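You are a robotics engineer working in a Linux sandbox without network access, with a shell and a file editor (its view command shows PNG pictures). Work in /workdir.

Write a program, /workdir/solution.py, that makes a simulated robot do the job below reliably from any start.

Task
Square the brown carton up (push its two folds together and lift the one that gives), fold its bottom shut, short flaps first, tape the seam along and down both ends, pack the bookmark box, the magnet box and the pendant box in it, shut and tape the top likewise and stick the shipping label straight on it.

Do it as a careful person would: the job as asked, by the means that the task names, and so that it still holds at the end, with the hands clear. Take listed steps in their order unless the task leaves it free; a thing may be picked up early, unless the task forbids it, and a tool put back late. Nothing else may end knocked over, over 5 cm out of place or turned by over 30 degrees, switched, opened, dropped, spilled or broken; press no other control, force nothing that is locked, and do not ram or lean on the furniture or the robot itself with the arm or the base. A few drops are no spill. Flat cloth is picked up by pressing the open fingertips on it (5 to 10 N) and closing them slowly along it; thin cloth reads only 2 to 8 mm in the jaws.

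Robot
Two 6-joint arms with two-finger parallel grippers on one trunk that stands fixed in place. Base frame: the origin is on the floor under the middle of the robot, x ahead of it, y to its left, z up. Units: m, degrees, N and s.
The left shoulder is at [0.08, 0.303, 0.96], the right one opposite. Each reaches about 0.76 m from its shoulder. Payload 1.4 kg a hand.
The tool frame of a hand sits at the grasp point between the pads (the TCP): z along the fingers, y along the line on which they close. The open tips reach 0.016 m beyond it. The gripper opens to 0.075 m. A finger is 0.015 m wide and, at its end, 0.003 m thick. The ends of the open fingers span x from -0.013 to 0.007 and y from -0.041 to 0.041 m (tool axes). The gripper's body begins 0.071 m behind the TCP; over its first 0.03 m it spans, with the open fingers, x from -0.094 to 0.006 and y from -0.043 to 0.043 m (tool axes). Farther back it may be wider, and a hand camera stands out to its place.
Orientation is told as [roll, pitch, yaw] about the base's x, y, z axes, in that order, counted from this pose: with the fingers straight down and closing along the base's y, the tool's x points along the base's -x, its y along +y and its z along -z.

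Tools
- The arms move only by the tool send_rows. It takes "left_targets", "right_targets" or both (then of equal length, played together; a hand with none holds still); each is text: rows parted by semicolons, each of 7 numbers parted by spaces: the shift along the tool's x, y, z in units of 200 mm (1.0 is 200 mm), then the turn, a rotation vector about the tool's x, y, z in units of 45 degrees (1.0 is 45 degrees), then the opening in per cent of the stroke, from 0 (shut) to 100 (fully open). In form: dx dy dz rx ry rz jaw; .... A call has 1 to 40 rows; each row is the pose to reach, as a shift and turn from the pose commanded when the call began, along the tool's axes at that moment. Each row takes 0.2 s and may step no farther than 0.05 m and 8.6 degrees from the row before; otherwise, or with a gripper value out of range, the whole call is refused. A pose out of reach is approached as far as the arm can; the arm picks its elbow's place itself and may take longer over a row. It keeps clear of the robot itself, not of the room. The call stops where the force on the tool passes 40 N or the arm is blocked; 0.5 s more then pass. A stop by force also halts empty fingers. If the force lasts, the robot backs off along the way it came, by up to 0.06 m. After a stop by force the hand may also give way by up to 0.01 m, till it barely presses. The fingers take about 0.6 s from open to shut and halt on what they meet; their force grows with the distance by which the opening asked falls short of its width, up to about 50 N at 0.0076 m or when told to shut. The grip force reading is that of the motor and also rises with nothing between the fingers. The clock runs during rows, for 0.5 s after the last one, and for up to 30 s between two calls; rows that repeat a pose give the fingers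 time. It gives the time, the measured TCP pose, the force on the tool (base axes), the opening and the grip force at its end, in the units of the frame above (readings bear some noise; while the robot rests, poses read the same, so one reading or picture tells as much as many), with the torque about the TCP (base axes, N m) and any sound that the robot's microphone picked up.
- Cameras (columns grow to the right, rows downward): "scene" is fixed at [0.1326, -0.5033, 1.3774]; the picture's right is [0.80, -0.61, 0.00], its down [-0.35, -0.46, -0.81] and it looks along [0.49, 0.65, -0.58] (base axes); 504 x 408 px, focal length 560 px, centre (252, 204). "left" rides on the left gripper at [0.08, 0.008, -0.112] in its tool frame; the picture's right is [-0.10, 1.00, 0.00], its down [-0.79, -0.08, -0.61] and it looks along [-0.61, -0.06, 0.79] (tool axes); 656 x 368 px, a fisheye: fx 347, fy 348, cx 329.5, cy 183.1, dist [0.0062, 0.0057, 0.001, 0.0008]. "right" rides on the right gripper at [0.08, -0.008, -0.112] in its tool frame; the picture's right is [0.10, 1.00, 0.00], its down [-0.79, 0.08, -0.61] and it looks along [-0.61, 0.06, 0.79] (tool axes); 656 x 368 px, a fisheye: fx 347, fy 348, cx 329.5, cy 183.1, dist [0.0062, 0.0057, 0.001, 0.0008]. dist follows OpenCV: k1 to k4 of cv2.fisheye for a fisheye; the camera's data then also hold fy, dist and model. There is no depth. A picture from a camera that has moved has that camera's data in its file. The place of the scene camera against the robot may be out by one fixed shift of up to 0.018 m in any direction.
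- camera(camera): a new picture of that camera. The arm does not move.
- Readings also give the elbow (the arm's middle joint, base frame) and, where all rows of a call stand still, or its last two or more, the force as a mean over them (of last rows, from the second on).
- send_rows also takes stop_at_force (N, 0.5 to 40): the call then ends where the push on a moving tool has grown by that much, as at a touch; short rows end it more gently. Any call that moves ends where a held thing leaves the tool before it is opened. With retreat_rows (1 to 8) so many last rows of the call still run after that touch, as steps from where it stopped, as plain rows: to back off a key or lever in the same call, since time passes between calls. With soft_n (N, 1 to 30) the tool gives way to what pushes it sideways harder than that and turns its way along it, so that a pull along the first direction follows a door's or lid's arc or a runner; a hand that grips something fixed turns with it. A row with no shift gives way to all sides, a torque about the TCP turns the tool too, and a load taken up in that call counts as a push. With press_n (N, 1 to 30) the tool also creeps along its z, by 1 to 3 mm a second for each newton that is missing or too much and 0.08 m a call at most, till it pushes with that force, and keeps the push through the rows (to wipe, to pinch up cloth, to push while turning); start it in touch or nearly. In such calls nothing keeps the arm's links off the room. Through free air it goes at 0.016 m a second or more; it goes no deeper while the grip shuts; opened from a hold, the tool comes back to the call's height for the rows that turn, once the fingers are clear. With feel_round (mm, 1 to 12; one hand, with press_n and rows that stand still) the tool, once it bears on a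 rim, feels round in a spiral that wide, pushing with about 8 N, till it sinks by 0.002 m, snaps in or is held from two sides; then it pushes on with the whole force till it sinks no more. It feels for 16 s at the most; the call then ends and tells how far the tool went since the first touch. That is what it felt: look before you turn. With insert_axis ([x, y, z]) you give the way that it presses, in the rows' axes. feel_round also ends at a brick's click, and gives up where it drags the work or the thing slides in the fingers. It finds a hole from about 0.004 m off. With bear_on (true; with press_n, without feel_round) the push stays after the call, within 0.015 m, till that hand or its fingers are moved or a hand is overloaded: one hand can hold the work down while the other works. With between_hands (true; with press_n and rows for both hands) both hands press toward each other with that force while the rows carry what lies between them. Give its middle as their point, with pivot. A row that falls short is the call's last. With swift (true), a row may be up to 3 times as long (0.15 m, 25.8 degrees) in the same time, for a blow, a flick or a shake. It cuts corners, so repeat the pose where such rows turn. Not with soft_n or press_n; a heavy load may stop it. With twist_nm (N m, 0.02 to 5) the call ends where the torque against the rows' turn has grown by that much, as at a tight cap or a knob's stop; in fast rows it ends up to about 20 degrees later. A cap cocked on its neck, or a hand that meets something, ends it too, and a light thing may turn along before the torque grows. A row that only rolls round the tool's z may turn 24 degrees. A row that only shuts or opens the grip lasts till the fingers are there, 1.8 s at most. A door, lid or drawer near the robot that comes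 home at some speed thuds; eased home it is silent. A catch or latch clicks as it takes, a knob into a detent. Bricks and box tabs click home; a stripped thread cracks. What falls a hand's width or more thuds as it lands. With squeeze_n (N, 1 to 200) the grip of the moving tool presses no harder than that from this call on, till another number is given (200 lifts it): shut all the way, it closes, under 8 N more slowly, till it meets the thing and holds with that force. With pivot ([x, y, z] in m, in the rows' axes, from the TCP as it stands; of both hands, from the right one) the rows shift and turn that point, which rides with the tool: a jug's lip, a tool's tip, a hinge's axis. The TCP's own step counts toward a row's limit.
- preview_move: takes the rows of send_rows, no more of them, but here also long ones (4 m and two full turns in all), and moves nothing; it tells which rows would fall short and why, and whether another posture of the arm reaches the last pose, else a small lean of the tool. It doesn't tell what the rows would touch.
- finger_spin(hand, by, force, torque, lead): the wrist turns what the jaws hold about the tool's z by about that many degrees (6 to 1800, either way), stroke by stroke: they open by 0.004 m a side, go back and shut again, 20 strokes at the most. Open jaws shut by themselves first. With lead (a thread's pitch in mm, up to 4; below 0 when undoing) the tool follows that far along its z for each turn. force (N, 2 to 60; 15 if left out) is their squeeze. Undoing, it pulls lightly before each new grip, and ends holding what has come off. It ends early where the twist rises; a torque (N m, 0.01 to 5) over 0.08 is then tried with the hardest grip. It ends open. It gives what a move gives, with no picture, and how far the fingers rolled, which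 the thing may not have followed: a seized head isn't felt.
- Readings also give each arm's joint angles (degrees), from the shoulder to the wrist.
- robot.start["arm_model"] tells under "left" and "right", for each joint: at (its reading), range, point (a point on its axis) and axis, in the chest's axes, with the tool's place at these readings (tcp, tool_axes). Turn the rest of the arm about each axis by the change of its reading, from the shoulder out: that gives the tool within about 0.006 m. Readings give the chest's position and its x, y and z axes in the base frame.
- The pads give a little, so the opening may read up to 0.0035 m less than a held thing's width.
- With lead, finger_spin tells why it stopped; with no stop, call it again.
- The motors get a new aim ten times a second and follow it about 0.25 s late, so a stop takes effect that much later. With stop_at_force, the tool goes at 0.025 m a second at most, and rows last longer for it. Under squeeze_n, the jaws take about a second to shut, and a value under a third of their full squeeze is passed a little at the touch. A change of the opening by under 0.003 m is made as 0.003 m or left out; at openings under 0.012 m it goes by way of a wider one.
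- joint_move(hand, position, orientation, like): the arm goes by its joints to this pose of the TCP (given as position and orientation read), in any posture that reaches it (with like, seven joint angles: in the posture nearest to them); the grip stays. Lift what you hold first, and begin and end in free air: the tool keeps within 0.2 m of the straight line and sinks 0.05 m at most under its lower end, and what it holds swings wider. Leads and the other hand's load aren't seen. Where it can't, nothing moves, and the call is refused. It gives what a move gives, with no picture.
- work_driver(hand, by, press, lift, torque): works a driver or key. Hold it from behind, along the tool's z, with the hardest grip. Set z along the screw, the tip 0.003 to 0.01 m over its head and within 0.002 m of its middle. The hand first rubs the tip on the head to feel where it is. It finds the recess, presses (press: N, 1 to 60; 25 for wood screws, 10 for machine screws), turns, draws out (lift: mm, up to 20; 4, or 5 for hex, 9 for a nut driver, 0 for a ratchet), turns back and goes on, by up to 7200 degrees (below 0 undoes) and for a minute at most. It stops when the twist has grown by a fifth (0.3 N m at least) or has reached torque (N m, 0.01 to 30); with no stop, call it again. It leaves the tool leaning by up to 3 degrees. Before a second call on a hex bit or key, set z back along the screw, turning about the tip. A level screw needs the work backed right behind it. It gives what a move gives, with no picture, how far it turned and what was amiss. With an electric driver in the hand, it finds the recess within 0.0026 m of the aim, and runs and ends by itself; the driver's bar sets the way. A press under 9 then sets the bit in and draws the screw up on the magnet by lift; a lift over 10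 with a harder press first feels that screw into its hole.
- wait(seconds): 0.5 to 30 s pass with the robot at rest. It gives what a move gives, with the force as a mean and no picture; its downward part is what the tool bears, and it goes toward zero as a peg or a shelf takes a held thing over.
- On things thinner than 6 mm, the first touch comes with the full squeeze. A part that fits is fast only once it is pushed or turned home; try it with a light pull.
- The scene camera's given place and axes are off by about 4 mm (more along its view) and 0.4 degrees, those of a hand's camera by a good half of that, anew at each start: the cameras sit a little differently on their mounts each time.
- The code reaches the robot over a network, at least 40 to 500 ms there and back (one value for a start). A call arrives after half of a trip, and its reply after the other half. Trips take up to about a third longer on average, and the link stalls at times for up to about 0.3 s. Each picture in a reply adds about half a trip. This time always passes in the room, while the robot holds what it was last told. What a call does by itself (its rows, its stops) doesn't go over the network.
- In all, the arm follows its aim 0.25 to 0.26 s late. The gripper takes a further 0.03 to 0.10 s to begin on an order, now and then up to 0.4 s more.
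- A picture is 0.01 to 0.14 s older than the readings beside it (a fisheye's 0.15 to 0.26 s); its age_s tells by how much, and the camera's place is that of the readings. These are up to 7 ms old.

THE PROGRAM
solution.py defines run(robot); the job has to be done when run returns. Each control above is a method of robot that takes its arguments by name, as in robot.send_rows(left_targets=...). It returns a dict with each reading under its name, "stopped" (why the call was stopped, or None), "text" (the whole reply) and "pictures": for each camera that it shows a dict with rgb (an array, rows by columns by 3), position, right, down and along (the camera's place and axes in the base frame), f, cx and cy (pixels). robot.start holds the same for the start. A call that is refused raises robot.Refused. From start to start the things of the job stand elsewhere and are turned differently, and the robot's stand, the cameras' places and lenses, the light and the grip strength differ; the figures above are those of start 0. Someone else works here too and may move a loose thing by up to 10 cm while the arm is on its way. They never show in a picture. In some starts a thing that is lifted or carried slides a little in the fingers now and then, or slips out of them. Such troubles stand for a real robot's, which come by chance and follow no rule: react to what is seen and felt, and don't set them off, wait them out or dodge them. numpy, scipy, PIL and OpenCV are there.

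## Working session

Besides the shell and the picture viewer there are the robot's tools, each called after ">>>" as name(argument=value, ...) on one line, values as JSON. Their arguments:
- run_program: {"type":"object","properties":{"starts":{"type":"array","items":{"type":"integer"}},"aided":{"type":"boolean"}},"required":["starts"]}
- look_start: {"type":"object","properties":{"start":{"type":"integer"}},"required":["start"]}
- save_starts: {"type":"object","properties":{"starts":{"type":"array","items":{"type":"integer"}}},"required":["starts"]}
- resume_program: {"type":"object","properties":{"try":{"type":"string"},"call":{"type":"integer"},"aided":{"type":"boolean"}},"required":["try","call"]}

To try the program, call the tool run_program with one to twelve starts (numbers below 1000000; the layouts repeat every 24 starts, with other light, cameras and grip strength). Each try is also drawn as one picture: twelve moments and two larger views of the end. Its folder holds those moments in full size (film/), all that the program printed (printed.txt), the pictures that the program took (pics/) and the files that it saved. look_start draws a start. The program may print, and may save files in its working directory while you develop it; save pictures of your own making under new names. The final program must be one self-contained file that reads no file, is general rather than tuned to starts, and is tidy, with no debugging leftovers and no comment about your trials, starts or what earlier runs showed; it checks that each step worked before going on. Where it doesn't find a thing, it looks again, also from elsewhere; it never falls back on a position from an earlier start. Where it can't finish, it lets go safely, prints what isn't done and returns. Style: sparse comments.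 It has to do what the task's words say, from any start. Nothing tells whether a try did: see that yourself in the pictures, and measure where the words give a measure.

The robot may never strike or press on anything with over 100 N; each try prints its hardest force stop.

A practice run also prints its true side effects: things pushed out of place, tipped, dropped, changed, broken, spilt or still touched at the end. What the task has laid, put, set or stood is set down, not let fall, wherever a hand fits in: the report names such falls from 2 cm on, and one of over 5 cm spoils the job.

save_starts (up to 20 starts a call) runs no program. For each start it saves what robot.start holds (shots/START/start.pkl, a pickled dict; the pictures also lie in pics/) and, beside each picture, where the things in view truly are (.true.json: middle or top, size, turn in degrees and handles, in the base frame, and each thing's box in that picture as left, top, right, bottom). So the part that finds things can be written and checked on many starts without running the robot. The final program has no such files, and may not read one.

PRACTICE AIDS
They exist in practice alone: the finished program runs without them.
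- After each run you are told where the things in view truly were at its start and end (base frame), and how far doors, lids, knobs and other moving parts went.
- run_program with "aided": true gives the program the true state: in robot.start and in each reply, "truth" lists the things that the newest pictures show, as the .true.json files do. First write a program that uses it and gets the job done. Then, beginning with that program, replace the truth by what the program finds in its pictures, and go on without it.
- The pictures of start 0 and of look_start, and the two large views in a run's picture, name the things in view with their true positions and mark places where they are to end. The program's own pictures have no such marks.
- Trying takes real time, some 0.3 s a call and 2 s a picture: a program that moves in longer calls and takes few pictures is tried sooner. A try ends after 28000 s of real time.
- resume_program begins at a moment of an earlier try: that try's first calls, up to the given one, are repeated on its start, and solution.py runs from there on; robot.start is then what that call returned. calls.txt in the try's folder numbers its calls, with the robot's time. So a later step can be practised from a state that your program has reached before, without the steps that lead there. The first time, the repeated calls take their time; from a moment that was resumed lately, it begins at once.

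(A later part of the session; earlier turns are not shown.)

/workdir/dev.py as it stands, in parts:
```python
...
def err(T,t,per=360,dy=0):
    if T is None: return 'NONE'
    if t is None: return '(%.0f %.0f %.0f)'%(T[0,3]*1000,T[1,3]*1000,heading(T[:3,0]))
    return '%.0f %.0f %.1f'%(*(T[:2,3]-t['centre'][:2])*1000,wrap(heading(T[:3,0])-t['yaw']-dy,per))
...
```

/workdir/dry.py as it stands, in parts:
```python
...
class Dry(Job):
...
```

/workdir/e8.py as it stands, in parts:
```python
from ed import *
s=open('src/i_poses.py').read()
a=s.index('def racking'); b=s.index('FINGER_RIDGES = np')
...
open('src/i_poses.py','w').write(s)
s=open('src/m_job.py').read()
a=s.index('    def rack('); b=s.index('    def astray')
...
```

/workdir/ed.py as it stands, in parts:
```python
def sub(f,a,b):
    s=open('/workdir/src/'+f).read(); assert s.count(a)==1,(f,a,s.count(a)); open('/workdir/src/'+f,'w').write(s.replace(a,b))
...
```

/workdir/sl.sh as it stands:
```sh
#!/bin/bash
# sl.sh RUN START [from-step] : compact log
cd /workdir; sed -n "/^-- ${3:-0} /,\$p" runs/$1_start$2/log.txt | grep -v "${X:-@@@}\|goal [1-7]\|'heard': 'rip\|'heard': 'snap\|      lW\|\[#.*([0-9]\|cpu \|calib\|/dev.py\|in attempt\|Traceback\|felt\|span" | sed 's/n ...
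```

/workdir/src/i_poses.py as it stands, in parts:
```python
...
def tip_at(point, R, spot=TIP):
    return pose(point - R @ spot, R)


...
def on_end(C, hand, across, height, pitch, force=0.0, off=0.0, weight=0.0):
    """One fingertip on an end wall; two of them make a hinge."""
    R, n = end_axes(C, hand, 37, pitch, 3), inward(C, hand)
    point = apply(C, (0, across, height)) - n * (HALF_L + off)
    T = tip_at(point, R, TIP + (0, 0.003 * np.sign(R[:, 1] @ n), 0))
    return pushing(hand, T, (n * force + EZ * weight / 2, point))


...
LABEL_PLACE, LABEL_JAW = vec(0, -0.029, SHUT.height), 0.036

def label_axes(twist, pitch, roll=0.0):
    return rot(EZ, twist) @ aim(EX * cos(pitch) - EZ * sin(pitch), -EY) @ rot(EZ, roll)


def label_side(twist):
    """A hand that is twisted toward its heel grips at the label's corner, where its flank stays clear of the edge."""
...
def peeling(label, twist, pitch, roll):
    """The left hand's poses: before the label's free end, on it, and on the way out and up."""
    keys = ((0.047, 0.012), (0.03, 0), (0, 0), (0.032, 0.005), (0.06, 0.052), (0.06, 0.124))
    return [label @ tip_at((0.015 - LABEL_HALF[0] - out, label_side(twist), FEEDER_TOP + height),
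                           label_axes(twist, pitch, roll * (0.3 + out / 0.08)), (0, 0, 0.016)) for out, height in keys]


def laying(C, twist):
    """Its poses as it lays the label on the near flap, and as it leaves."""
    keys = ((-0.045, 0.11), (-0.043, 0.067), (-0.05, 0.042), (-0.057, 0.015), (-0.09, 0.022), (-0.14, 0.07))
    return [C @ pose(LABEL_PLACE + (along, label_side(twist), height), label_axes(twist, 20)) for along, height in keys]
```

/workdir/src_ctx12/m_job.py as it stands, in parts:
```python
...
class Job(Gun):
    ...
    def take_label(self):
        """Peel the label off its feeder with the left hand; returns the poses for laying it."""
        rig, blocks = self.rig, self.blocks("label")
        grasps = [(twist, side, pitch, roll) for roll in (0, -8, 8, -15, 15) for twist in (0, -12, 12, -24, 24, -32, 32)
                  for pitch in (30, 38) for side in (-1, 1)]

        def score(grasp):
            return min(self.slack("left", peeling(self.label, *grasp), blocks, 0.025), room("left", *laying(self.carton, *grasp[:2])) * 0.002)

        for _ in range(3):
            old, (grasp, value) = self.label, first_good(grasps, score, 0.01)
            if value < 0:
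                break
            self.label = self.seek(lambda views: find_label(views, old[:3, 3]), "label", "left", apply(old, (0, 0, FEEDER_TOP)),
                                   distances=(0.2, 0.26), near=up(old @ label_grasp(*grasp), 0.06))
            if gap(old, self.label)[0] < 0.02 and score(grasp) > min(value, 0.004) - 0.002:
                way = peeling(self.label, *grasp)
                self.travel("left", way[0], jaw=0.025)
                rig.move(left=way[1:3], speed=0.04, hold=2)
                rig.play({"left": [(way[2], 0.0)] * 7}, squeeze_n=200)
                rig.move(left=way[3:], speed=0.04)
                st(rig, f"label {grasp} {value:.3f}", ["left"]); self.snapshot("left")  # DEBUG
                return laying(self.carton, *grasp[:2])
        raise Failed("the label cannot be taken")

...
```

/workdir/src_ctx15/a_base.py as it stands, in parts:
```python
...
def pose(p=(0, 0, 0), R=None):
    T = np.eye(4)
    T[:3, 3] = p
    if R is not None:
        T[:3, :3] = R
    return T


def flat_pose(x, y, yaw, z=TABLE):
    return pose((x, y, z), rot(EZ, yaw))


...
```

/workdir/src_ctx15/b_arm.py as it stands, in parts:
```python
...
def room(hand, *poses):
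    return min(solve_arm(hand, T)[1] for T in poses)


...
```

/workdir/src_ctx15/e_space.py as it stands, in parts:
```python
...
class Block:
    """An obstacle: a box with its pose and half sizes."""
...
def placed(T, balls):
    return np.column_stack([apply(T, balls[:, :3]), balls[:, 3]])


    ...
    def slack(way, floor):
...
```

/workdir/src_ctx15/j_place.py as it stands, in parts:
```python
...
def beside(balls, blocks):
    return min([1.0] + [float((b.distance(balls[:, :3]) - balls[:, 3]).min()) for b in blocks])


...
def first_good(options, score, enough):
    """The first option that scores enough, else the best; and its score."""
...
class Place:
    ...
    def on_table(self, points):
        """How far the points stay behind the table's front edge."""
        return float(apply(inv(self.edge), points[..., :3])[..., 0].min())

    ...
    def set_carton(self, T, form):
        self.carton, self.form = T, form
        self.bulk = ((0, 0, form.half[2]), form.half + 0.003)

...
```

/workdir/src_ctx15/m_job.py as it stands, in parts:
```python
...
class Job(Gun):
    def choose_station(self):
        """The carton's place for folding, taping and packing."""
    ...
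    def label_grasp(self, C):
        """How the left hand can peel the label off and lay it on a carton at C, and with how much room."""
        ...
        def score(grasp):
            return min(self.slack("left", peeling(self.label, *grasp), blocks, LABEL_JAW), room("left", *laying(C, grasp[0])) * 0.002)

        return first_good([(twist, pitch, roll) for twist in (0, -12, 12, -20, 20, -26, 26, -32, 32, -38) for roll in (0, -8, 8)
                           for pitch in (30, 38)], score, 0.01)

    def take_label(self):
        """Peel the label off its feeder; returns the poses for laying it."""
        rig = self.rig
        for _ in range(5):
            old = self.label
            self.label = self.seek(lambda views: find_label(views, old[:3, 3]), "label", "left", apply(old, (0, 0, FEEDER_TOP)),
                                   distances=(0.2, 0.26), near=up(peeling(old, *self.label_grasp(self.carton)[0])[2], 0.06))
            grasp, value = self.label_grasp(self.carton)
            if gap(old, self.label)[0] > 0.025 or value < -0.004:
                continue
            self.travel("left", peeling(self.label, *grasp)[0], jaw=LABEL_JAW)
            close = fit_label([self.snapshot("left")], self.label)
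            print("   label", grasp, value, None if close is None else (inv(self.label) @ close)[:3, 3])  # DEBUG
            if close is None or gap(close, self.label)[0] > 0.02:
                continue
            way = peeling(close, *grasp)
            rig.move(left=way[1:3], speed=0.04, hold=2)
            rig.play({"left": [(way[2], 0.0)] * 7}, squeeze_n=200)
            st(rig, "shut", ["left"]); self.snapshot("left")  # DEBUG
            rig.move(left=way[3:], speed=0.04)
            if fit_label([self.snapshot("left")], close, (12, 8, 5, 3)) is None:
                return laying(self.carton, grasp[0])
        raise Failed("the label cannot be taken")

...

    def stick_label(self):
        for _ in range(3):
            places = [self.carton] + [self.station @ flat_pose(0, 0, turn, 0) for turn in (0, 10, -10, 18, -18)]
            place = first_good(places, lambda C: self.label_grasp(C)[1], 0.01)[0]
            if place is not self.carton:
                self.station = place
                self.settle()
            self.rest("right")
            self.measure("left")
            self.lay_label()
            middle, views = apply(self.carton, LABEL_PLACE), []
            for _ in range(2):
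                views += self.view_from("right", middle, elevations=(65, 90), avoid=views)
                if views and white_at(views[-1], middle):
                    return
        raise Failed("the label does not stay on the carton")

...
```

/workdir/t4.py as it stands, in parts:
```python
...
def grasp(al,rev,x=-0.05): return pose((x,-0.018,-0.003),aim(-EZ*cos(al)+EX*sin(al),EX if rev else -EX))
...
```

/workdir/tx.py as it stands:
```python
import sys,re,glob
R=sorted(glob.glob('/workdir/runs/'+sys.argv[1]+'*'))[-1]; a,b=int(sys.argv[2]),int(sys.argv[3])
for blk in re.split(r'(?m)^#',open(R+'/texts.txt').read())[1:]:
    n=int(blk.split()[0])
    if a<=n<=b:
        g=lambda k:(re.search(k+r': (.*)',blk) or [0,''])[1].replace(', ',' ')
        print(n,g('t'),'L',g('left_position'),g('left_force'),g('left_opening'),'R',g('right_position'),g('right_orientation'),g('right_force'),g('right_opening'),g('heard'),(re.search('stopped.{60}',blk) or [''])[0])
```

View /workdir/v/m.png

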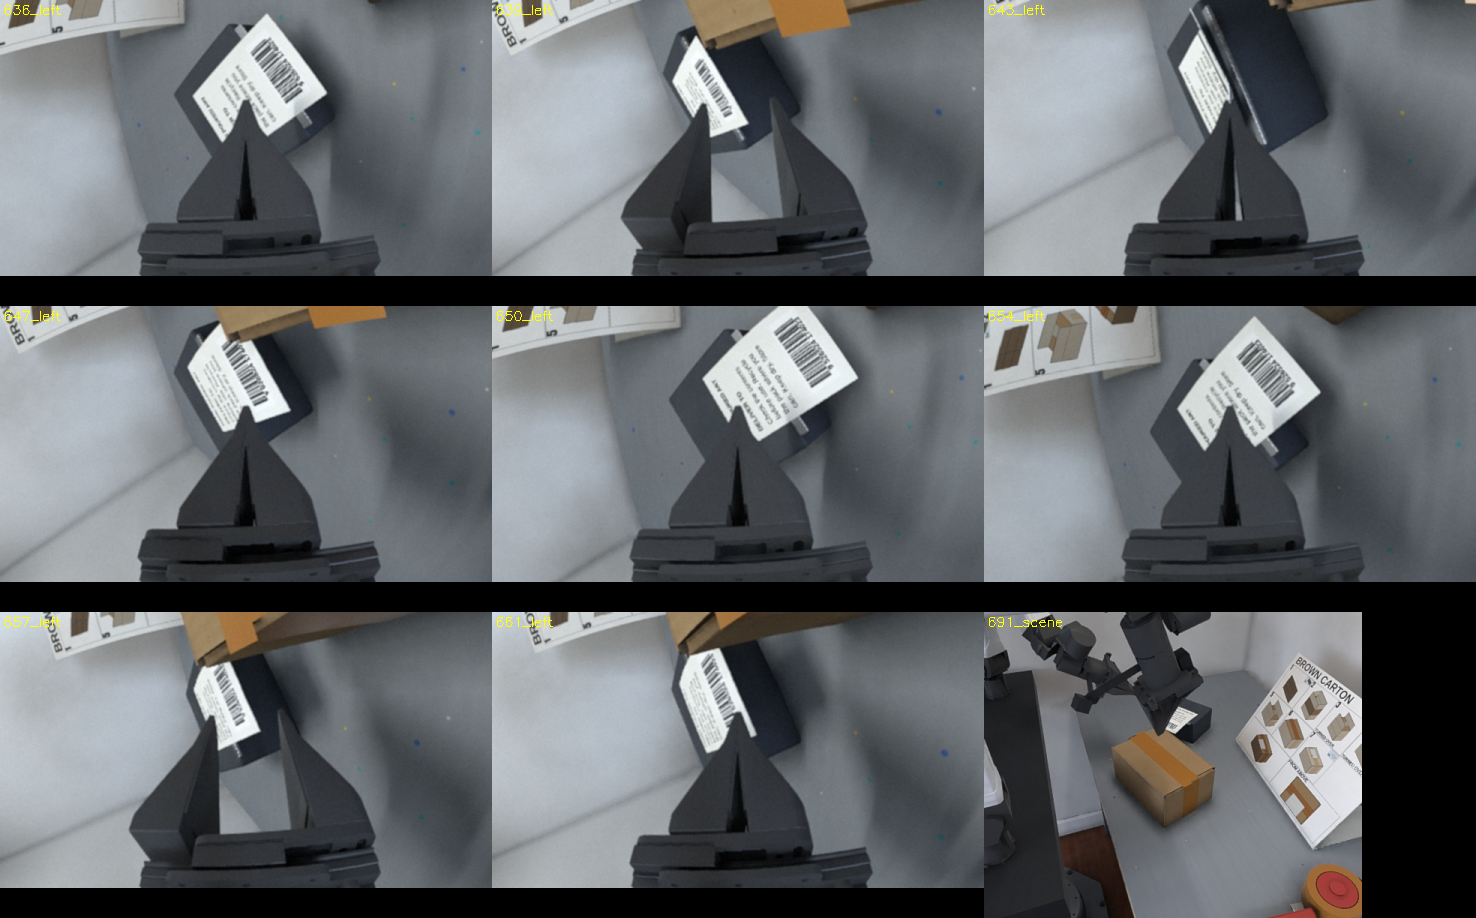

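```bash
cd /workdir && grep -h -B1 "\] shut |" runs/06[89]*/log.txt runs/07[0-7]*/log.txt | grep -v "^--" | sed 's/np.float64//g; s/  */ /g' | paste - - | sed 's/0\.0[0-9]\{8,\}//; s/p=\[[^]]*\]//' | cut -c1-170; python3 tx.py 078 578 590
```

```text
[#72 122s] k2 | l  e=[ 1. -0. 3.] F=[-1.1 0.1 2.5] o=35.9	[#75 126s] shut | l p=[0.581 0.097 0.824] e=[ 0. -0. 1.] F=[-1. -1.1 1.4] o=0.0
[#72 138s] k2 | l  e=[-1. 1. 1.] F=[-1. 0.1 0.8] o=36.1	[#75 142s] shut | l p=[0.506 0.049 0.833] e=[ 3. 0. 10.] F=[-0.8 0.7 2.4] o=0.2
[#72 139s] k2 | l  e=[1. 1. 2.] F=[-1.8 0.9 1.5] o=36.0	[#75 143s] shut | l p=[0.524 0.158 0.834] e=[ 6. -1. 11.] F=[-1.9 -0.1 3.8] o=0.2
[#72 124s] k2 | l  e=[ 1. -2. 4.] F=[-1.6 0.5 0.6] o=36.0	[#75 128s] shut | l p=[0.593 0.16 0.833] e=[ 4. -3. 10.] F=[-1.4 0.4 2.4] o=0.0
 !#583 {'stopped in row 7 (left hand)': 'the held thing left the tool; the commanded pose is now the measured one', 'stopped': 'stopped in row 7 (left hand): the held thi
 label (-32, 38, 8)  [-0.001 0.001 -0. ]	[#597 1310s] shut | l  e=[-2. -0. 0.] F=[-2.8 0.8 1.7] o=0.0
 label (-32, 38, 8)  [-0.002 0.002 0. ]	[#610 1333s] shut | l  e=[ -5. -10. -0.] F=[-7.7 -0.4 4.2] o=0.0
 !#623 {'stopped in row 2 (left hand)': 'the held thing left the tool; the commanded pose is now the measured one', 'stopped': 'stopped in row 2 (left hand): the held thi
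 label (-32, 38, 8)  [-0.002 0.001 0. ]	[#637 1378s] shut | l  e=[-6. -6. -1.] F=[-6.1 -1.2 2.7] o=0.0
 label (0, 30, 0)  [-0. 0. 0.]	[#635 1234s] shut | l  e=[ 4. -0. 10.] F=[-3.6 0.7 4.6] o=0.0
 label (0, 30, 8)  [-0.002 -0. -0.001]	[#538 1109s] shut | l  e=[4. 1. 9.] F=[-6.7 1.4 5.1] o=0.1
 !#575 {'stopped in row 2 (left hand)': 'the force on the tool passed its limit at 47 N (the readings are from after the stop); the commanded pose is now the measured one
 label (0, 30, 0)  [ 0. -0. 0.]	[#652 1438s] shut | l  e=[ 5. -1. 9.] F=[-3.4 -1.1 4. ] o=0.3
 label (0, 30, 0)  [-0. -0.001 0. ]	[#580 1135s] shut | l  e=[ 4. -1. 9.] F=[-2.5 -0.3 3.3] o=0.0
 !#527 {'stopped in row 1 (left hand)': 'the force on the tool passed its limit at 48 N (the readings are from after the stop); the commanded pose is now the measured one
 !#583 {'stopped in row 7 (left hand)': 'the held thing left the tool; the commanded pose is now the measured one', 'stopped': 'stopped in row 7 (left hand): the held thi
 label (-32, 38, 8)  [-0.001 0.001 -0. ]	[#597 1305s] shut | l  e=[-2. 1. -1.] F=[ 0.2 -0.4 0.6] o=0.0
 label (-26, 38, 8)  [-0.008 -0.001 -0.003]	[#613 1332s] shut | l  e=[-1. -1. 0.] F=[-1.5 0.4 1.2] o=0.0
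 label (-26, 38, 8)  [-0.005 0.001 -0.002]	[#626 1353s] shut | l  e=[ 1. -1. 3.] F=[ 0. -0.5 1.2] o=0.0
 label (-26, 38, 8)  [-0.004 0.001 -0.002]	[#639 1375s] shut | l  e=[ 0. -0. 1.] F=[-1. 0.6 1.7] o=0.0
579 1277.9 L [0.4587 0.0408 0.847] [0.2 0.2 1.8] 0.0361 R [0.3771 -0.2756 1.0384] [2.0 -21.9 1.8] [-1.7 0.5 -0.6] 0.0  
580 1279.2 L [0.4583 0.0399 0.8469] [-1.0 1.1 1.1] 0.0361 R [0.3771 -0.2756 1.0384] [2.0 -21.9 1.8] [-2.4 -0.2 -1.8] 0.0  
582 1282.4 L [0.4947 0.0684 0.8337] [-0.8 0.0 0.9] 0.0361 R [0.3771 -0.2756 1.0384] [2.0 -21.9 1.8] [-1.9 0.2 -2.2] 0.0  
583 1285.0 L [0.5018 0.0656 0.8459] [-4.6 0.2 5.4] 0.0 R [0.3769 -0.2756 1.038] [2.0 -21.8 1.8] [-0.9 0.4 -1.6] 0.0  
584 1286.4 L [0.5018 0.0656 0.8459] [-4.6 1.0 5.6] 0.0 R [0.3769 -0.2756 1.038] [2.0 -21.8 1.8] [-0.7 0.4 -0.7] 0.0  
586 1289.0 L [0.4602 0.0428 0.8545] [1.4 -0.3 -2.2] 0.0 R [0.3769 -0.2756 1.038] [2.0 -21.8 1.8] [-1.5 0.1 -1.4] 0.0  stopped in row 7 (left hand): the held thing left the tool; the com
587 1290.3 L [0.4603 0.043 0.8541] [0.5 -0.3 -0.7] 0.0 R [0.3768 -0.2754 1.038] [2.0 -21.8 1.9] [-0.7 0.0 -0.7] 0.0  
588 1291.7 L [0.4603 0.043 0.8541] [0.1 0.5 -1.0] 0.0 R [0.3768 -0.2754 1.038] [2.0 -21.8 1.9] [-1.4 0.3 -0.1] 0.0  
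590 1294.2 L [0.516 0.0777 0.8918] [-0.8 0.9 -0.1] 0.0 R [0.3768 -0.2753 1.038] [2.0 -21.8 1.9] [-0.5 -0.6 0.4] 0.0  
```

```bash
cd /workdir && cat > t76.py <<'E'
from dry import *
for t,p in ((-32,38),(-26,30),(12,30)):
    print(t,p,[(r,round(float(label_axes(t,p,r)[1,1]),2)) for r in (-20,-8,0,8,20)])
for n in (3,8):
    j=Dry(n); j.choose_station(); j.boxes={}; j.set_carton(j.station,SHUT)
    def ax(t,p,flip): return label_axes(t,p,180*flip)
    keys = ((0.047, 0.012), (0.03, 0), (0, 0), (0.032, 0.005), (0.06, 0.052), (0.06, 0.124))
    for hand,flip in (('left',1),('left',0),('right',0),('right',1)):
      for d,turn in ((0,0),(0.06,0),(0.12,0),(0.0,25),(0.08,25)):
        C=j.station@flat_pose(d,0,turn*(1 if hand=='left' else -1),0)
        blocks = j.blocks("label", "carton") + [Block(up(C, SHUT.half[2]), SHUT.half + 0.003)]
        s=''
        for t in (-12,0,12):
            s+=' t%d:'%t
            for p in (15,22,30):
                W=[j.label @ tip_at((0.015 - LABEL_HALF[0] - out, 0, FEEDER_TOP + height), ax(t,p,flip), (0, 0, 0.016)) for out, height in keys]
                s+='%.0f,'%(1000*j.slack(hand,W,blocks,LABEL_JAW))
            CC=C if hand=='left' else C@flat_pose(0,-0.058,180,0)
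            s+='|%.0f'%(2*room(hand,*[T@pose((0,0,0),rot(EZ,180*flip)) for T in laying(CC,t)]))
        print(n,hand,flip,d,turn,s)
E
python3 t76.py
```

```text
-32 38 [(-20, 0.02), (-8, 0.21), (0, 0.33), (8, 0.44), (20, 0.6)]
-26 30 [(-20, -0.1), (-8, 0.09), (0, 0.22), (8, 0.34), (20, 0.51)]
12 30 [(-20, -0.43), (-8, -0.24), (0, -0.1), (8, 0.03), (20, 0.24)]
3 left 1 0 0  t-12:-55,-45,-33,|-71 t0:-55,-45,-33,|-14 t12:-88,-79,-73,|15
3 left 1 0.06 0  t-12:-31,-31,-23,|-37 t0:-39,-33,-29,|3 t12:-88,-79,-73,|26
3 left 1 0.12 0  t-12:21,25,29,|-17 t0:-12,8,4,|14 t12:-88,-79,-73,|32
3 left 1 0.0 25  t-12:-55,-42,-33,|26 t0:-48,-42,-29,|43 t12:-88,-79,-73,|45
3 left 1 0.08 25  t-12:-22,-22,-20,|36 t0:-25,-21,-17,|52 t12:-88,-79,-73,|64
3 left 0 0 0  t-12:-33,-50,-60,|39 t0:-118,-115,-111,|52 t12:-90,-104,-115,|73
3 left 0 0.06 0  t-12:-33,-50,-60,|45 t0:-118,-115,-111,|64 t12:-90,-104,-115,|86
3 left 0 0.12 0  t-12:-33,-50,-60,|41 t0:-118,-115,-111,|75 t12:-90,-104,-115,|80
3 left 0 0.0 25  t-12:-33,-50,-60,|81 t0:-118,-115,-111,|61 t12:-90,-104,-115,|49
3 left 0 0.08 25  t-12:-33,-50,-60,|82 t0:-118,-115,-111,|68 t12:-90,-104,-115,|56
3 right 0 0 0  t-12:-19,-6,-6,|-104 t0:-26,-25,-17,|-86 t12:-41,-33,-29,|-33
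3 right 0 0.06 0  t-12:-19,-4,12,|-89 t0:-19,-4,12,|-38 t12:-23,-4,12,|-46
3 right 0 0.12 0  t-12:21,29,42,|-39 t0:7,19,32,|-45 t12:-0,12,26,|-67
3 right 0 0.0 25  t-12:-19,-18,-17,|-29 t0:-30,-30,-28,|-108 t12:-43,-38,-29,|-117
3 right 0 0.08 25  t-12:-19,-4,12,|-104 t0:-19,-4,12,|-105 t12:-19,-4,13,|-91
3 right 1 0 0  t-12:-55,-45,-33,|33 t0:-55,-45,-33,|-15 t12:-50,-42,-33,|-50
3 right 1 0.06 0  t-12:-31,-31,-23,|-7 t0:-39,-33,-29,|-45 t12:-33,-30,-21,|-76
3 right 1 0.12 0  t-12:11,25,29,|-39 t0:-7,10,21,|-80 t12:-23,-1,17,|-107
3 right 1 0.0 25  t-12:-55,-45,-33,|37 t0:-55,-45,-33,|36 t12:-55,-43,-33,|36
3 right 1 0.08 25  t-12:-19,-19,-17,|36 t0:-30,-17,-16,|36 t12:-30,-14,-8,|1
8 left 1 0 0  t-12:-36,-30,-22,|-71 t0:-34,-26,-17,|-14 t12:-36,-45,-54,|15
8 left 1 0.06 0  t-12:-7,-7,-7,|-37 t0:-22,-7,-6,|3 t12:-36,-45,-54,|26
8 left 1 0.12 0  t-12:34,36,37,|-17 t0:27,30,30,|14 t12:-36,-45,-54,|32
8 left 1 0.0 25  t-12:-30,-14,-10,|26 t0:-30,-14,5,|43 t12:-36,-45,-54,|45
8 left 1 0.08 25  t-12:9,16,24,|36 t0:-21,-2,20,|52 t12:-36,-45,-54,|64
8 left 0 0 0  t-12:-19,-4,-12,|39 t0:-18,-36,-48,|52 t12:-87,-94,-96,|73
8 left 0 0.06 0  t-12:-4,0,-12,|45 t0:-18,-36,-48,|64 t12:-87,-94,-96,|86
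8 left 0 0.12 0  t-12:15,0,-12,|41 t0:-18,-36,-48,|75 t12:-87,-94,-96,|80
8 left 0 0.0 25  t-12:-19,-4,-12,|81 t0:-18,-36,-48,|61 t12:-87,-94,-96,|49
8 left 0 0.08 25  t-12:-3,0,-12,|82 t0:-18,-36,-48,|68 t12:-87,-94,-96,|56
8 right 0 0 0  t-12:-19,-4,12,|-104 t0:-19,-4,5,|-86 t12:-26,-13,-13,|-33
8 right 0 0.06 0  t-12:-4,4,17,|-89 t0:-19,-4,12,|-38 t12:-13,3,21,|-46
8 right 0 0.12 0  t-12:31,34,35,|-39 t0:33,37,38,|-45 t12:21,30,40,|-67
8 right 0 0.0 25  t-12:-19,-4,12,|-29 t0:-25,-4,12,|-108 t12:-26,-9,0,|-117
8 right 0 0.08 25  t-12:13,23,35,|-104 t0:7,19,35,|-105 t12:0,19,36,|-91
8 right 1 0 0  t-12:-36,-30,-22,|33 t0:-34,-26,-17,|-15 t12:-30,-20,-17,|-50
8 right 1 0.06 0  t-12:-8,-7,-7,|-7 t0:-25,-7,-6,|-45 t12:-26,-12,6,|-76
8 right 1 0.12 0  t-12:24,38,34,|-39 t0:2,29,40,|-80 t12:-8,16,37,|-107
8 right 1 0.0 25  t-12:-43,-33,-29,|37 t0:-35,-30,-24,|36 t12:-34,-27,-17,|36
8 right 1 0.08 25  t-12:-4,13,29,|36 t0:-20,1,26,|36 t12:-26,-3,22,|1
```

```bash
cd /workdir && cp src_ctx15/i_poses.py src/ && python3 - <<'E'
from ed import *
sub('i_poses.py','''def label_axes(twist, pitch, roll=0.0):
    return rot(EZ, twist) @ aim(EX * cos(pitch) - EZ * sin(pitch), -EY) @ rot(EZ, roll)


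def peeling(label, twist, pitch, roll):''','''def label_axes(side, twist, pitch, roll=0.0):
    """The hand with its camera on either side; it twists within the pads' plane, so that the label only bends across."""
    return aim(EX * cos(pitch) - EZ * sin(pitch), side * EY) @ rot(EY, twist) @ rot(EZ, roll)


def peeling(label, side, twist, pitch, roll):''')
sub('i_poses.py','''label_axes(twist, pitch, roll * (0.3''','''label_axes(side, twist, pitch, roll * (0.3''')
sub('i_poses.py','''def laying(C, twist):''','''def laying(C, side, twist):''')
sub('i_poses.py','''label_axes(twist, 20))''','''label_axes(side, twist, 20))''')
sub('m_job.py','''            return min(self.slack("left", peeling(self.label, *grasp), blocks, LABEL_JAW), room("left", *laying(C, grasp[0])) * 0.002)

        return first_good([(twist, pitch, roll) for twist in (0, -12, 12, -20, 20, -26, 26, -32, 32, -38) for roll in (0, -8, 8)
                           for pitch in (30, 38)], score, 0.01)
''','''            return min(self.slack("left", peeling(self.label, *grasp), blocks, LABEL_JAW),
                       self.slack("left", laying(C, *grasp[:2]), self.blocks("carton")))

        return first_good([(side, twist, pitch, roll) for twist in (0, -12, 12, -24, 24) for side in (-1, 1)
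                           for pitch, roll in ((30, 0), (30, 8), (30, -8), (24, 0))], score, 0.01)
''')
sub('m_job.py','''        rig = self.rig
        for _ in range(5):
            old = self.label''','''        rig, first = self.rig, None
        for _ in range(5):
            old = self.label''')
sub('m_job.py','''            way = peeling(close, *grasp)
''','''            # A label that is part way out droops, and is gripped deeper.
            first = close if first is None else first
            way = peeling(close @ pose(EX * np.clip((inv(close) @ first)[0, 3] / 2, 0, 0.02)), *grasp)
''')
sub('m_job.py','''return laying(self.carton, grasp[0])''','''return laying(self.carton, *grasp[:2])''')
sub('m_job.py','''    def stick_label(self):
        for _ in range(3):
            places = [self.carton] + [self.station @ flat_pose(0, 0, turn, 0) for turn in (0, 10, -10, 18, -18)]
            place = first_good(places, lambda C: self.label_grasp(C)[1], 0.01)[0]
''','''    def label_place(self):
        """Where the carton leaves the left hand room for the label."""
        blocks = self.blocks("carton")
        rim = np.array([(x, y, 0.03, 0.001) for x in np.linspace(-HALF_L, HALF_L, 9) for y in np.linspace(-HALF_W, HALF_W, 7)])

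        def score(C):
            hands = [self.slack(h, [on_end(C, h, 0, 0.085, 20, off=0.03)], blocks) for h in HANDS]
            need = 1.0 if C is self.carton else min(beside(placed(C, rim), blocks), self.on_table(placed(C, rim)) + 0.025, *hands)
            return min(need, self.label_grasp(C)[1]) if need > 0 else -0.5

        moves = sorted(itertools.product((0, 0.04, 0.08, 0.11, 0.14), (0, 0.03, -0.03), (0, 10, -10, 20, -20)),
                       key=lambda m: math.hypot(m[0], m[1], m[2] * 0.003))
        return first_good([self.carton] + [self.station @ flat_pose(*m, 0) for m in moves], score, 0.012)[0]

    def stick_label(self):
        for _ in range(3):
            place = self.label_place()
''')
E
cat > t75.py <<'E'
from dry import *
def one(n):
    j=Dry(n)
    try: j.choose_station()
    except Failed: return f'{n} no station'
    j.boxes={}; j.set_carton(j.station@pose((0,0,0)),SHUT); t=time.time(); C=j.label_place(); g,v=j.label_grasp(C)
    return f'{n:2d} label {err(j.label,None)} gun {err(j.gun,None)} {"" if C is j.carton else err(C,None)}: {g} {v*1000:.0f}; {time.time()-t:.0f}s'
if __name__=='__main__':
  with Pool(2) as p:
    for s in p.imap(one,range(24)): print(s,flush=True)
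E
python3 t75.py
```

```text
 0 label (638 317 2) gun (547 -400 0) : (-1, 0, 30, 0) 47; 0s
 1 label (540 128 -20) gun (452 -431 -11) : (-1, 0, 30, 0) 41; 0s
 2 label (649 108 -11) gun (504 -479 0) : (-1, 0, 30, 0) 47; 0s
 3 label (563 77 35) gun (503 -414 0) (432 -240 -69): (1, -24, 30, 0) 19; 9s
 4 label (649 190 15) gun (596 -394 14) : (-1, 0, 30, 0) 14; 0s
 5 label (643 242 3) gun (512 -400 0) : (-1, 0, 30, 0) 47; 0s
 6 label (728 212 23) gun (580 -464 4) : (-1, 0, 30, 8) 18; 0s
 7 label (593 274 3) gun (549 -400 0) : (-1, 0, 30, 0) 35; 0s
 8 label (641 85 27) gun (513 -511 -7) (401 -171 -79): (1, 0, 30, 0) 15; 3s
 9 label (685 110 0) gun (583 -516 2) : (-1, 0, 30, 0) 31; 0s
10 label (540 227 -23) gun (505 -479 0) : (-1, -12, 30, 0) 23; 0s
11 label (585 160 0) gun (483 -466 2) : (-1, 0, 30, 0) 35; 0s
12 label (585 210 0) gun (479 -407 -4) : (-1, 0, 30, 0) 46; 0s
13 label (595 138 -3) gun (526 -481 4) : (-1, 0, 30, 0) 38; 0s
14 label (558 91 -23) gun (462 -475 10) : (-1, 0, 30, 0) 44; 0s
15 label (525 185 5) gun (466 -424 -4) : (-1, 0, 30, 0) 24; 0s
16 label (657 132 -13) gun (552 -423 0) : (-1, 0, 30, 0) 47; 0s
17 label (611 96 -7) gun (500 -468 0) : (-1, 0, 30, 0) 39; 0s
18 label (591 194 -3) gun (493 -482 20) : (-1, 0, 30, 0) 47; 0s
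19 label (585 210 0) gun (471 -436 10) : (-1, 0, 30, 0) 46; 0s
20 label (635 210 0) gun (526 -413 0) : (-1, 0, 30, 0) 47; 0s
21 label (534 174 12) gun (452 -528 7) : (-1, 0, 30, 8) 20; 0s
22 no station
23 label (681 124 -23) gun (564 -518 0) : (-1, 0, 30, 0) 44; 0s
```

>>> resume_program(try="072_start27", call=553, aided=true)

```text
start 27: the program ran to its end; ended at 1344 s after 48 calls; force stops 0; side effects: none; picture: runs/079_start27/film.png
truly, at the start (base frame, m): brown carton middle [0.396, -0.034, 0.742], turned -89.0 degrees; bookmark box middle [0.454, 0.222, 0.751], turned 93.0 degrees; brown carton inside top [0.352, -0.035, 0.818], turned -89.0 degrees; magnet box middle [0.348, 0.168, 0.755], turned 49.0 degrees; pendant box middle [0.577, -0.185, 0.757], turned 68.0 degrees; shipping label middle [0.563, 0.077, 0.815], turned -55.0 degrees; brown carton back bottom flap middle [0.311, -0.186, 0.751], turned to 0.0 degrees (shut 90.0, open 0.0); brown carton right bottom flap middle [0.316, -0.221, 0.744], turned to -0.0 degrees (shut 90.0, open 0.0); brown carton back wall middle [0.4, -0.184, 0.751], turned to 178.0 degrees (shut 90.0, open 0.0); brown carton front bottom flap middle [0.308, -0.036, 0.742], turned to 0.0 degrees (shut 90.0, open 0.0); brown carton left bottom flap middle [0.311, -0.001, 0.748], turned to 0.0 degrees (shut 90.0, open 0.0); brown carton right wall middle [0.401, -0.219, 0.744], turned to 2.0 degrees (shut 90.0, open 0.0); brown carton left wall middle [0.396, 0.001, 0.748], turned to 2.0 degrees (shut 90.0, open 0.0); brown carton back top flap middle [0.489, -0.182, 0.751], turned to 0.0 degrees (shut 90.0, open 0.0); brown carton right top flap middle [0.486, -0.217, 0.744], turned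 to -0.0 degrees (shut 90.0, open 0.0); brown carton left top flap middle [0.48, 0.003, 0.748], turned to 0.0 degrees (shut 90.0, open 0.0)
truly, at the end (base frame, m): brown carton middle [0.506, -0.222, 0.792], turned -80.0 degrees; shipping label middle [0.4, -0.248, 0.845], turned -170.0 degrees; brown carton back top flap middle [0.393, -0.247, 0.843], turned to 90.3 degrees (shut 90.0, open 0.0); brown carton front top flap middle [0.468, -0.228, 0.843], turned to 90.2 degrees (shut 90.0, open 0.0); brown carton right top flap middle [0.442, -0.311, 0.839], turned to 90.0 degrees (shut 90.0, open 0.0); brown carton left top flap middle [0.42, -0.165, 0.839], turned to 90.0 degrees (shut 90.0, open 0.0); brown carton back wall middle [0.355, -0.254, 0.792], turned to 92.4 degrees (shut 90.0, open 0.0); brown carton right wall middle [0.449, -0.348, 0.792], turned to 87.6 degrees (shut 90.0, open 0.0); brown carton left wall middle [0.412, -0.127, 0.792], turned to 87.6 degrees (shut 90.0, open 0.0); label feeder middle [0.584, 0.092, 0.777], turned -55.0 degrees; leaflet middle [0.79, -0.227, 0.873], turned -94.0 degrees; red tape gun middle [0.593, -0.551, 0.769], turned -7.0 degrees
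truly, parts that move: brown carton back bottom flap turns from 90 (shut) to 0 (open) degrees: 0 at the start, 0 to 90 on the way, 90 at the end; brown carton right bottom flap turns from 90 (shut) to 0 (open) degrees: -0 at the start, -0 to -0 on the way, -0 at the end; brown carton back wall turns from 90 (shut) to 0 (open) degrees: 178 at the start, 92.4 to 178 on the way, 92.4 at the end; brown carton front bottom flap turns from 90 (shut) to 0 (open) degrees: 0 at the start, 0 to 90 on the way, 90 at the end; brown carton left bottom flap turns from 90 (shut) to 0 (open) degrees: 0 at the start, 0 to 89.7 on the way, 89.7 at the end; brown carton right wall turns from 90 (shut) to 0 (open) degrees: 2 at the start, 2 to 87.6 on the way, 87.6 at the end; brown carton left wall turns from 90 (shut) to 0 (open) degrees: 2 at the start, 2 to 87.6 on the way, 87.6 at the end; brown carton back top flap turns from 90 (shut) to 0 (open) degrees: 0 at the start, 0 to 90.3 on the way, 90.3 at the end
```

```bash
cd /workdir && ./sl.sh 079 27 13; ls runs/079_start27/pics | grep png | tr '\n' ' '
```

```text
-- 13 sticking the label on 22:11:20
 fit left [ 5.1 1.1 0.2 0. -4.8] 0.96
 fit right [-8.3 -1. -0.7 0. -2.5] 0.82
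 pitches [20, 20, 20, 20, 20]
 fit left [ 4.8 4.1 -1.2 0. -6.1] 0.81
 fit right [-10.3 -2.1 -0.5 -0. -3.3] 0.83
 fit left [ 2.5 -1.4 -0. 0. -1.4] 0.64
 label (1, -12, 30, 0) 0.014883348839627905 [-0.002 0. -0.001]
[#583 1292s] shut | l p=[0.508 0.048 0.831] e=[1. 2. 9.] F=[-0.1 -0.5 2.3] o=0.0
 carton true-in-frame [-3. 7. 52.] yaw -0.0 z-axis [-0.99 -0.17 0. ] kb=90 kt=90 fb=90 ft=90 lb=90 lt=90 lW=88 rb=90 rt=90 | gun -7 1 1.1
== 13 done at call 601, 1343 s
611_scene.png 614_left.png 617_right.png 626_left.png 629_right.png 633_left.png 636_left.png 639_left.png 643_left.png 647_left.png 659_right.png 660_scene.png 
```

```bash
cd /workdir; (python3 dry.py > dry.out 2>&1 &) ; grep -c SLIPPED runs/0[67]*/log.txt | grep -v ":0" | tr '\n' ' '; echo; grep -h -B1 -A2 SLIPPED runs/06[4-9]*/log.txt runs/07*/log.txt | cut -c1-130 | grep -v "^--$" | grep SLIPPED; ls runs/071_start58/; tail -5 runs/071_start58/calls.txt | cut -c1-200
```

```text
runs/063_start2/log.txt:1 runs/064_start37/log.txt:1 runs/065_start27/log.txt:1 runs/065_start31/log.txt:1 runs/065_start35/log.txt:2 runs/068_start34/log.txt:2 runs/072_start27/log.txt:1 runs/072_start36/log.txt:2 
  SLIPPED gun [ 0.438 -0.194  1.144]
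  SLIPPED bookmark [ 0.366 -0.277  1.031]
  SLIPPED gun [ 0.554 -0.472  0.92 ]
  SLIPPED gun [ 0.418 -0.489  0.808]
  SLIPPED gun [ 0.449 -0.525  0.808]
  SLIPPED gun [ 0.55  -0.453  0.964]
  SLIPPED magnet [0.45  0.072 0.812]
  SLIPPED bookmark [ 0.367 -0.277  1.032]
  SLIPPED gun [ 0.527 -0.468  0.927]
  SLIPPED gun [ 0.526 -0.46   0.906]
calls.txt
film.png
printed.txt
solution.py
606 1229.3 s camera
607 1229.7 s camera
608 1231.4 s send_rows
609 1234.5 s send_rows
610 1235.3 s send_rows
```

```bash
cd /workdir && cat src/a_base.py | sed -n 20,118p | grep -A3 "^def " | grep -v "^--" | cut -c1-150 | grep -v '^$'; sed -n 1,60p src/f_fit.py; grep -n "HUES =" -A4 src/c_cam.py
```

```text
def vec(*a):
    return np.array(a, float)
def unit(v):
    v = np.asarray(v, float)
    return v / np.linalg.norm(v)
def norm(v):
    return float(np.linalg.norm(v))
def wrap(deg, period=360.0):
    return (deg + period / 2) % period - period / 2
def highest(entries):
    return max(entries, key=lambda entry: entry[0])
def sin(deg):
    return math.sin(math.radians(deg))
def cos(deg):
    return math.cos(math.radians(deg))
def heading(v):
    return math.degrees(math.atan2(v[1], v[0]))
def expm(w):
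    return cv2.Rodrigues(np.asarray(w, float))[0]
def logm(R):
    return Rotation.from_matrix(R).as_rotvec()
def rot(axis, deg):
    return expm(unit(axis) * math.radians(deg))
def pose(p=(0, 0, 0), R=None):
    T = np.eye(4)
    T[:3, 3] = p
    if R is not None:
def flat_pose(x, y, yaw, z=TABLE):
    return pose((x, y, z), rot(EZ, yaw))
def inv(T):
    return pose(-T[:3, :3].T @ T[:3, 3], T[:3, :3].T)
def apply(T, p):
    return np.asarray(p, float) @ T[:3, :3].T + T[:3, 3]
def shifted(T, d):
    return pose(T[:3, 3] + d, T[:3, :3])
def turned(T, point, axis, deg):
    R = rot(axis, deg)
    return pose(point + R @ (T[:3, 3] - point), R @ T[:3, :3])
def blend(A, B, s):
    w = logm(A[:3, :3].T @ B[:3, :3])
    return pose(A[:3, 3] + s * (B[:3, 3] - A[:3, 3]), A[:3, :3] @ expm(s * w))
def gap(A, B):
    c = (np.trace(A[:3, :3].T @ B[:3, :3]) - 1) / 2
    return norm(A[:3, 3] - B[:3, 3]), math.degrees(math.acos(min(1.0, max(-1.0, c))))
def aim(z, x):
    """Tool axes with the fingers along z and the camera's side toward x."""
    z = unit(z)
    x = unit(np.asarray(x, float) - np.dot(x, z) * z)
def from_rpy(rpy):
    return Rotation.from_euler("xyz", rpy, degrees=True).as_matrix() @ DOWN
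# ---------------------------------------------------------------- fitting shapes to pictures

GRID = 0.004


def level_map(views, fields, z, low, high):
    """Mean of the fields over the views on the level z, and how many views see each cell."""
    xs, ys = np.arange(low[0], high[0], GRID), np.arange(low[1], high[1], GRID)
    cells = np.stack([*np.meshgrid(xs, ys), np.full((len(ys), len(xs)), z)], -1)
    total, seen = np.zeros((2,) + cells.shape[:2], np.float32)
    for view, field in zip(views, fields):
        uv = view.project(cells)
        free = sample(view.hidden, uv, 1.0) < 0.01
        total += free * sample(field, uv)
        seen += free
    return total / np.maximum(seen, 1), seen, cells


def search(views, colour, z, stencil, size, yaws, near=None, spread=0.0, gaps=1, unseen=0.4):
    """The flat pose at which stencil(x, y) (1 in, -1 out, else 0) best matches a colour, and its score."""
    if near is None:
        low, high = vec(-0.05, -0.95), vec(0.95, 0.7)
    else:
        low, high = near[:2] - spread - size, near[:2] + spread + size
    image, seen, cells = level_map(views, [v.field(colour, 5) for v in views], z, low, high)
    image = ((filled(image, gaps) - unseen) * (seen > 0)).astype(np.float32)
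    allowed = 1.0 if near is None else np.abs(cells[..., :2] - near[:2]).max(-1) <= spread
    x, y = np.meshgrid(*[np.arange(-round(size / GRID), round(size / GRID) + 1) * GRID] * 2)
    best = (0.0, None)
    for yaw in yaws:
        kernel = stencil(x * cos(yaw) + y * sin(yaw), y * cos(yaw) - x * sin(yaw)).astype(np.float32)
        kernel /= np.where(kernel > 0, kernel[kernel > 0].sum(), -kernel[kernel < 0].sum())
        score = cv2.filter2D(image, -1, kernel, borderType=cv2.BORDER_CONSTANT) * allowed
        cell = np.unravel_index(score.argmax(), score.shape)
        if score[cell] > best[0]:
            best = (float(score[cell]), flat_pose(*cells[cell][:2], yaw))
    return best[1], best[0]


def rectangle(x, y, half, rim=0.016):
    beyond = np.maximum(np.abs(x) - half[0], np.abs(y) - half[1])
    return (beyond < 0) * 1.0 - ((beyond > 0.004) & (beyond < 0.004 + rim))


def coverage(view, field, shrink):
    """A function that tells how well the hull of some points covers the field and nothing else."""
    weight = cv2.resize((field - 0.45) * (1 - view.hidden), None, fx=1 / shrink, fy=1 / shrink, interpolation=cv2.INTER_AREA)

    def score(points):
        mask, uv = np.zeros(weight.shape, np.uint8), np.clip(view.project(points), -500, 1200)
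        cv2.fillConvexPoly(mask, cv2.convexHull((((uv + 0.5) / shrink - 0.5) * 16).astype(np.int32)), 1, shift=4)
        return float(weight[mask > 0].sum())

    return score


def climb(score, x, moves):
    """The best score near x and where it is, by ever smaller moves."""
    best = score(x)
    for size in (4, 2, 1, 0.5):
3:HUES = {"brown": (-60, 17, 0.3), "floor": (-29, 11, 0.4), "red": (-5, 14, 0.65), "tape": (-58, 12, 0.75),
4-        "yellow": (-78, 11, 0.9), "purple": (52, 22, 0.45), "teal": (180, 25, 0.45)}
5-
6-
7-def sample(image, uv, outside=0.0):
```

```bash
cd /workdir && sleep 420; cat dry.out | cut -c1-200
```

```text
 0 cpu 32 sim 819 calls 324 ok D (472 -80 -84)  (-1, 0, 30, 0) 0.04727012922311212 [0. 0. 0.]
 1 cpu 30 sim 812 calls 322 ok D (392 -141 -84)  (-1, 0, 30, 0) 0.04118249462127426 [0. 0. 0.]
 2 cpu 38 sim 827 calls 334 ok D (389 -149 -88)  (-1, 0, 30, 0) 0.04727012922311212 [0. 0. 0.]
 3 cpu 41 sim 854 calls 337 ok D (397 -84 -89)  (1, -24, 30, 0) 0.01863613091510604 [0. 0. 0.]
     5 odd: sticking :OUT OF REACH right [-14.  42.  54.  90.  71. -35.] .. sticking :OUT OF REACH right [-17.  47.  54.  89.  66. -42.]
 4 cpu 32 sim 826 calls 332 ok D (467 -149 -102)  (-1, 0, 30, 0) 0.01412744834996738 [0. 0. 0.]
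 5 cpu 35 sim 843 calls 339 ok D (459 -128 -99) slid 58 14  (-1, 0, 30, 0) 0.04727012922311212 [0. 0. 0.]
 6 cpu 31 sim 809 calls 322 ok D (486 -110 -78)  (-1, 0, 30, 8) 0.018131566434756878 [0. 0. 0.]
 7 cpu 32 sim 817 calls 322 ok D (501 -120 -65)  (-1, 0, 30, 0) 0.03477327325768743 [0. 0. 0.]
 8 cpu 35 sim 832 calls 334 ok D (411 -150 -76)  (1, 0, 30, 0) 0.014514113844022632 [0. 0. 0.]
 9 cpu 34 sim 826 calls 332 ok D (531 -217 -93)  (-1, 0, 30, 0) 0.030686985184966428 [0. 0. 0.]
10 cpu 35 sim 823 calls 333 ok D (503 -151 -81)  (-1, -12, 30, 0) 0.022902527695137682 [0. 0. 0.]
11 cpu 30 sim 808 calls 320 ok D (435 -125 -90)  (-1, 0, 30, 0) 0.03547578922172511 [0. 0. 0.]
12 cpu 31 sim 803 calls 322 ok D (435 -115 -90)  (-1, 0, 30, 0) 0.04608377947051304 [0. 0. 0.]
13 cpu 32 sim 828 calls 330 ok D (411 -218 -98)  (-1, 0, 30, 0) 0.03796557720889851 [0. 0. 0.]
14 cpu 30 sim 807 calls 320 ok D (388 -163 -96)  (-1, 0, 30, 0) 0.043629962802569366 [0. 0. 0.]
15 cpu 31 sim 796 calls 310 ok D (415 -174 -74)  (-1, 0, 30, 0) 0.02394081576235118 [0. 0. 0.]
16 cpu 34 sim 845 calls 344 ok D (467 -131 -99) slid 37 12  (-1, 0, 30, 0) 0.04727012922311212 [0. 0. 0.]
17 cpu 36 sim 850 calls 347 ok D (451 -170 -89) slid 58 37  (-1, 0, 30, 0) 0.03890781260465853 [0. 0. 0.]
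18 cpu 29 sim 810 calls 322 ok D (460 -147 -74)  (-1, 0, 30, 0) 0.04727012922311212 [0. 0. 0.]
19 cpu 35 sim 855 calls 342 ok D (435 -115 -90)  (-1, 0, 30, 0) 0.04608377947051304 [0. 0. 0.]
20 cpu 30 sim 807 calls 324 ok D (482 -113 -90)  (-1, 0, 30, 0) 0.04727012922311212 [0. 0. 0.]
21 cpu 34 sim 828 calls 336 ok D (450 -150 -89) slid 50 28  (-1, 0, 30, 8) 0.01990545162299378 [0. 0. 0.]
22 cpu 1 sim 0 calls 0 FAILED in making room: there is no place to work on the carton make_room choose_station
23 cpu 34 sim 828 calls 332 ok D (475 -189 -85)  (-1, 0, 30, 0) 0.04402335323078875 [0. 0. 0.]
```

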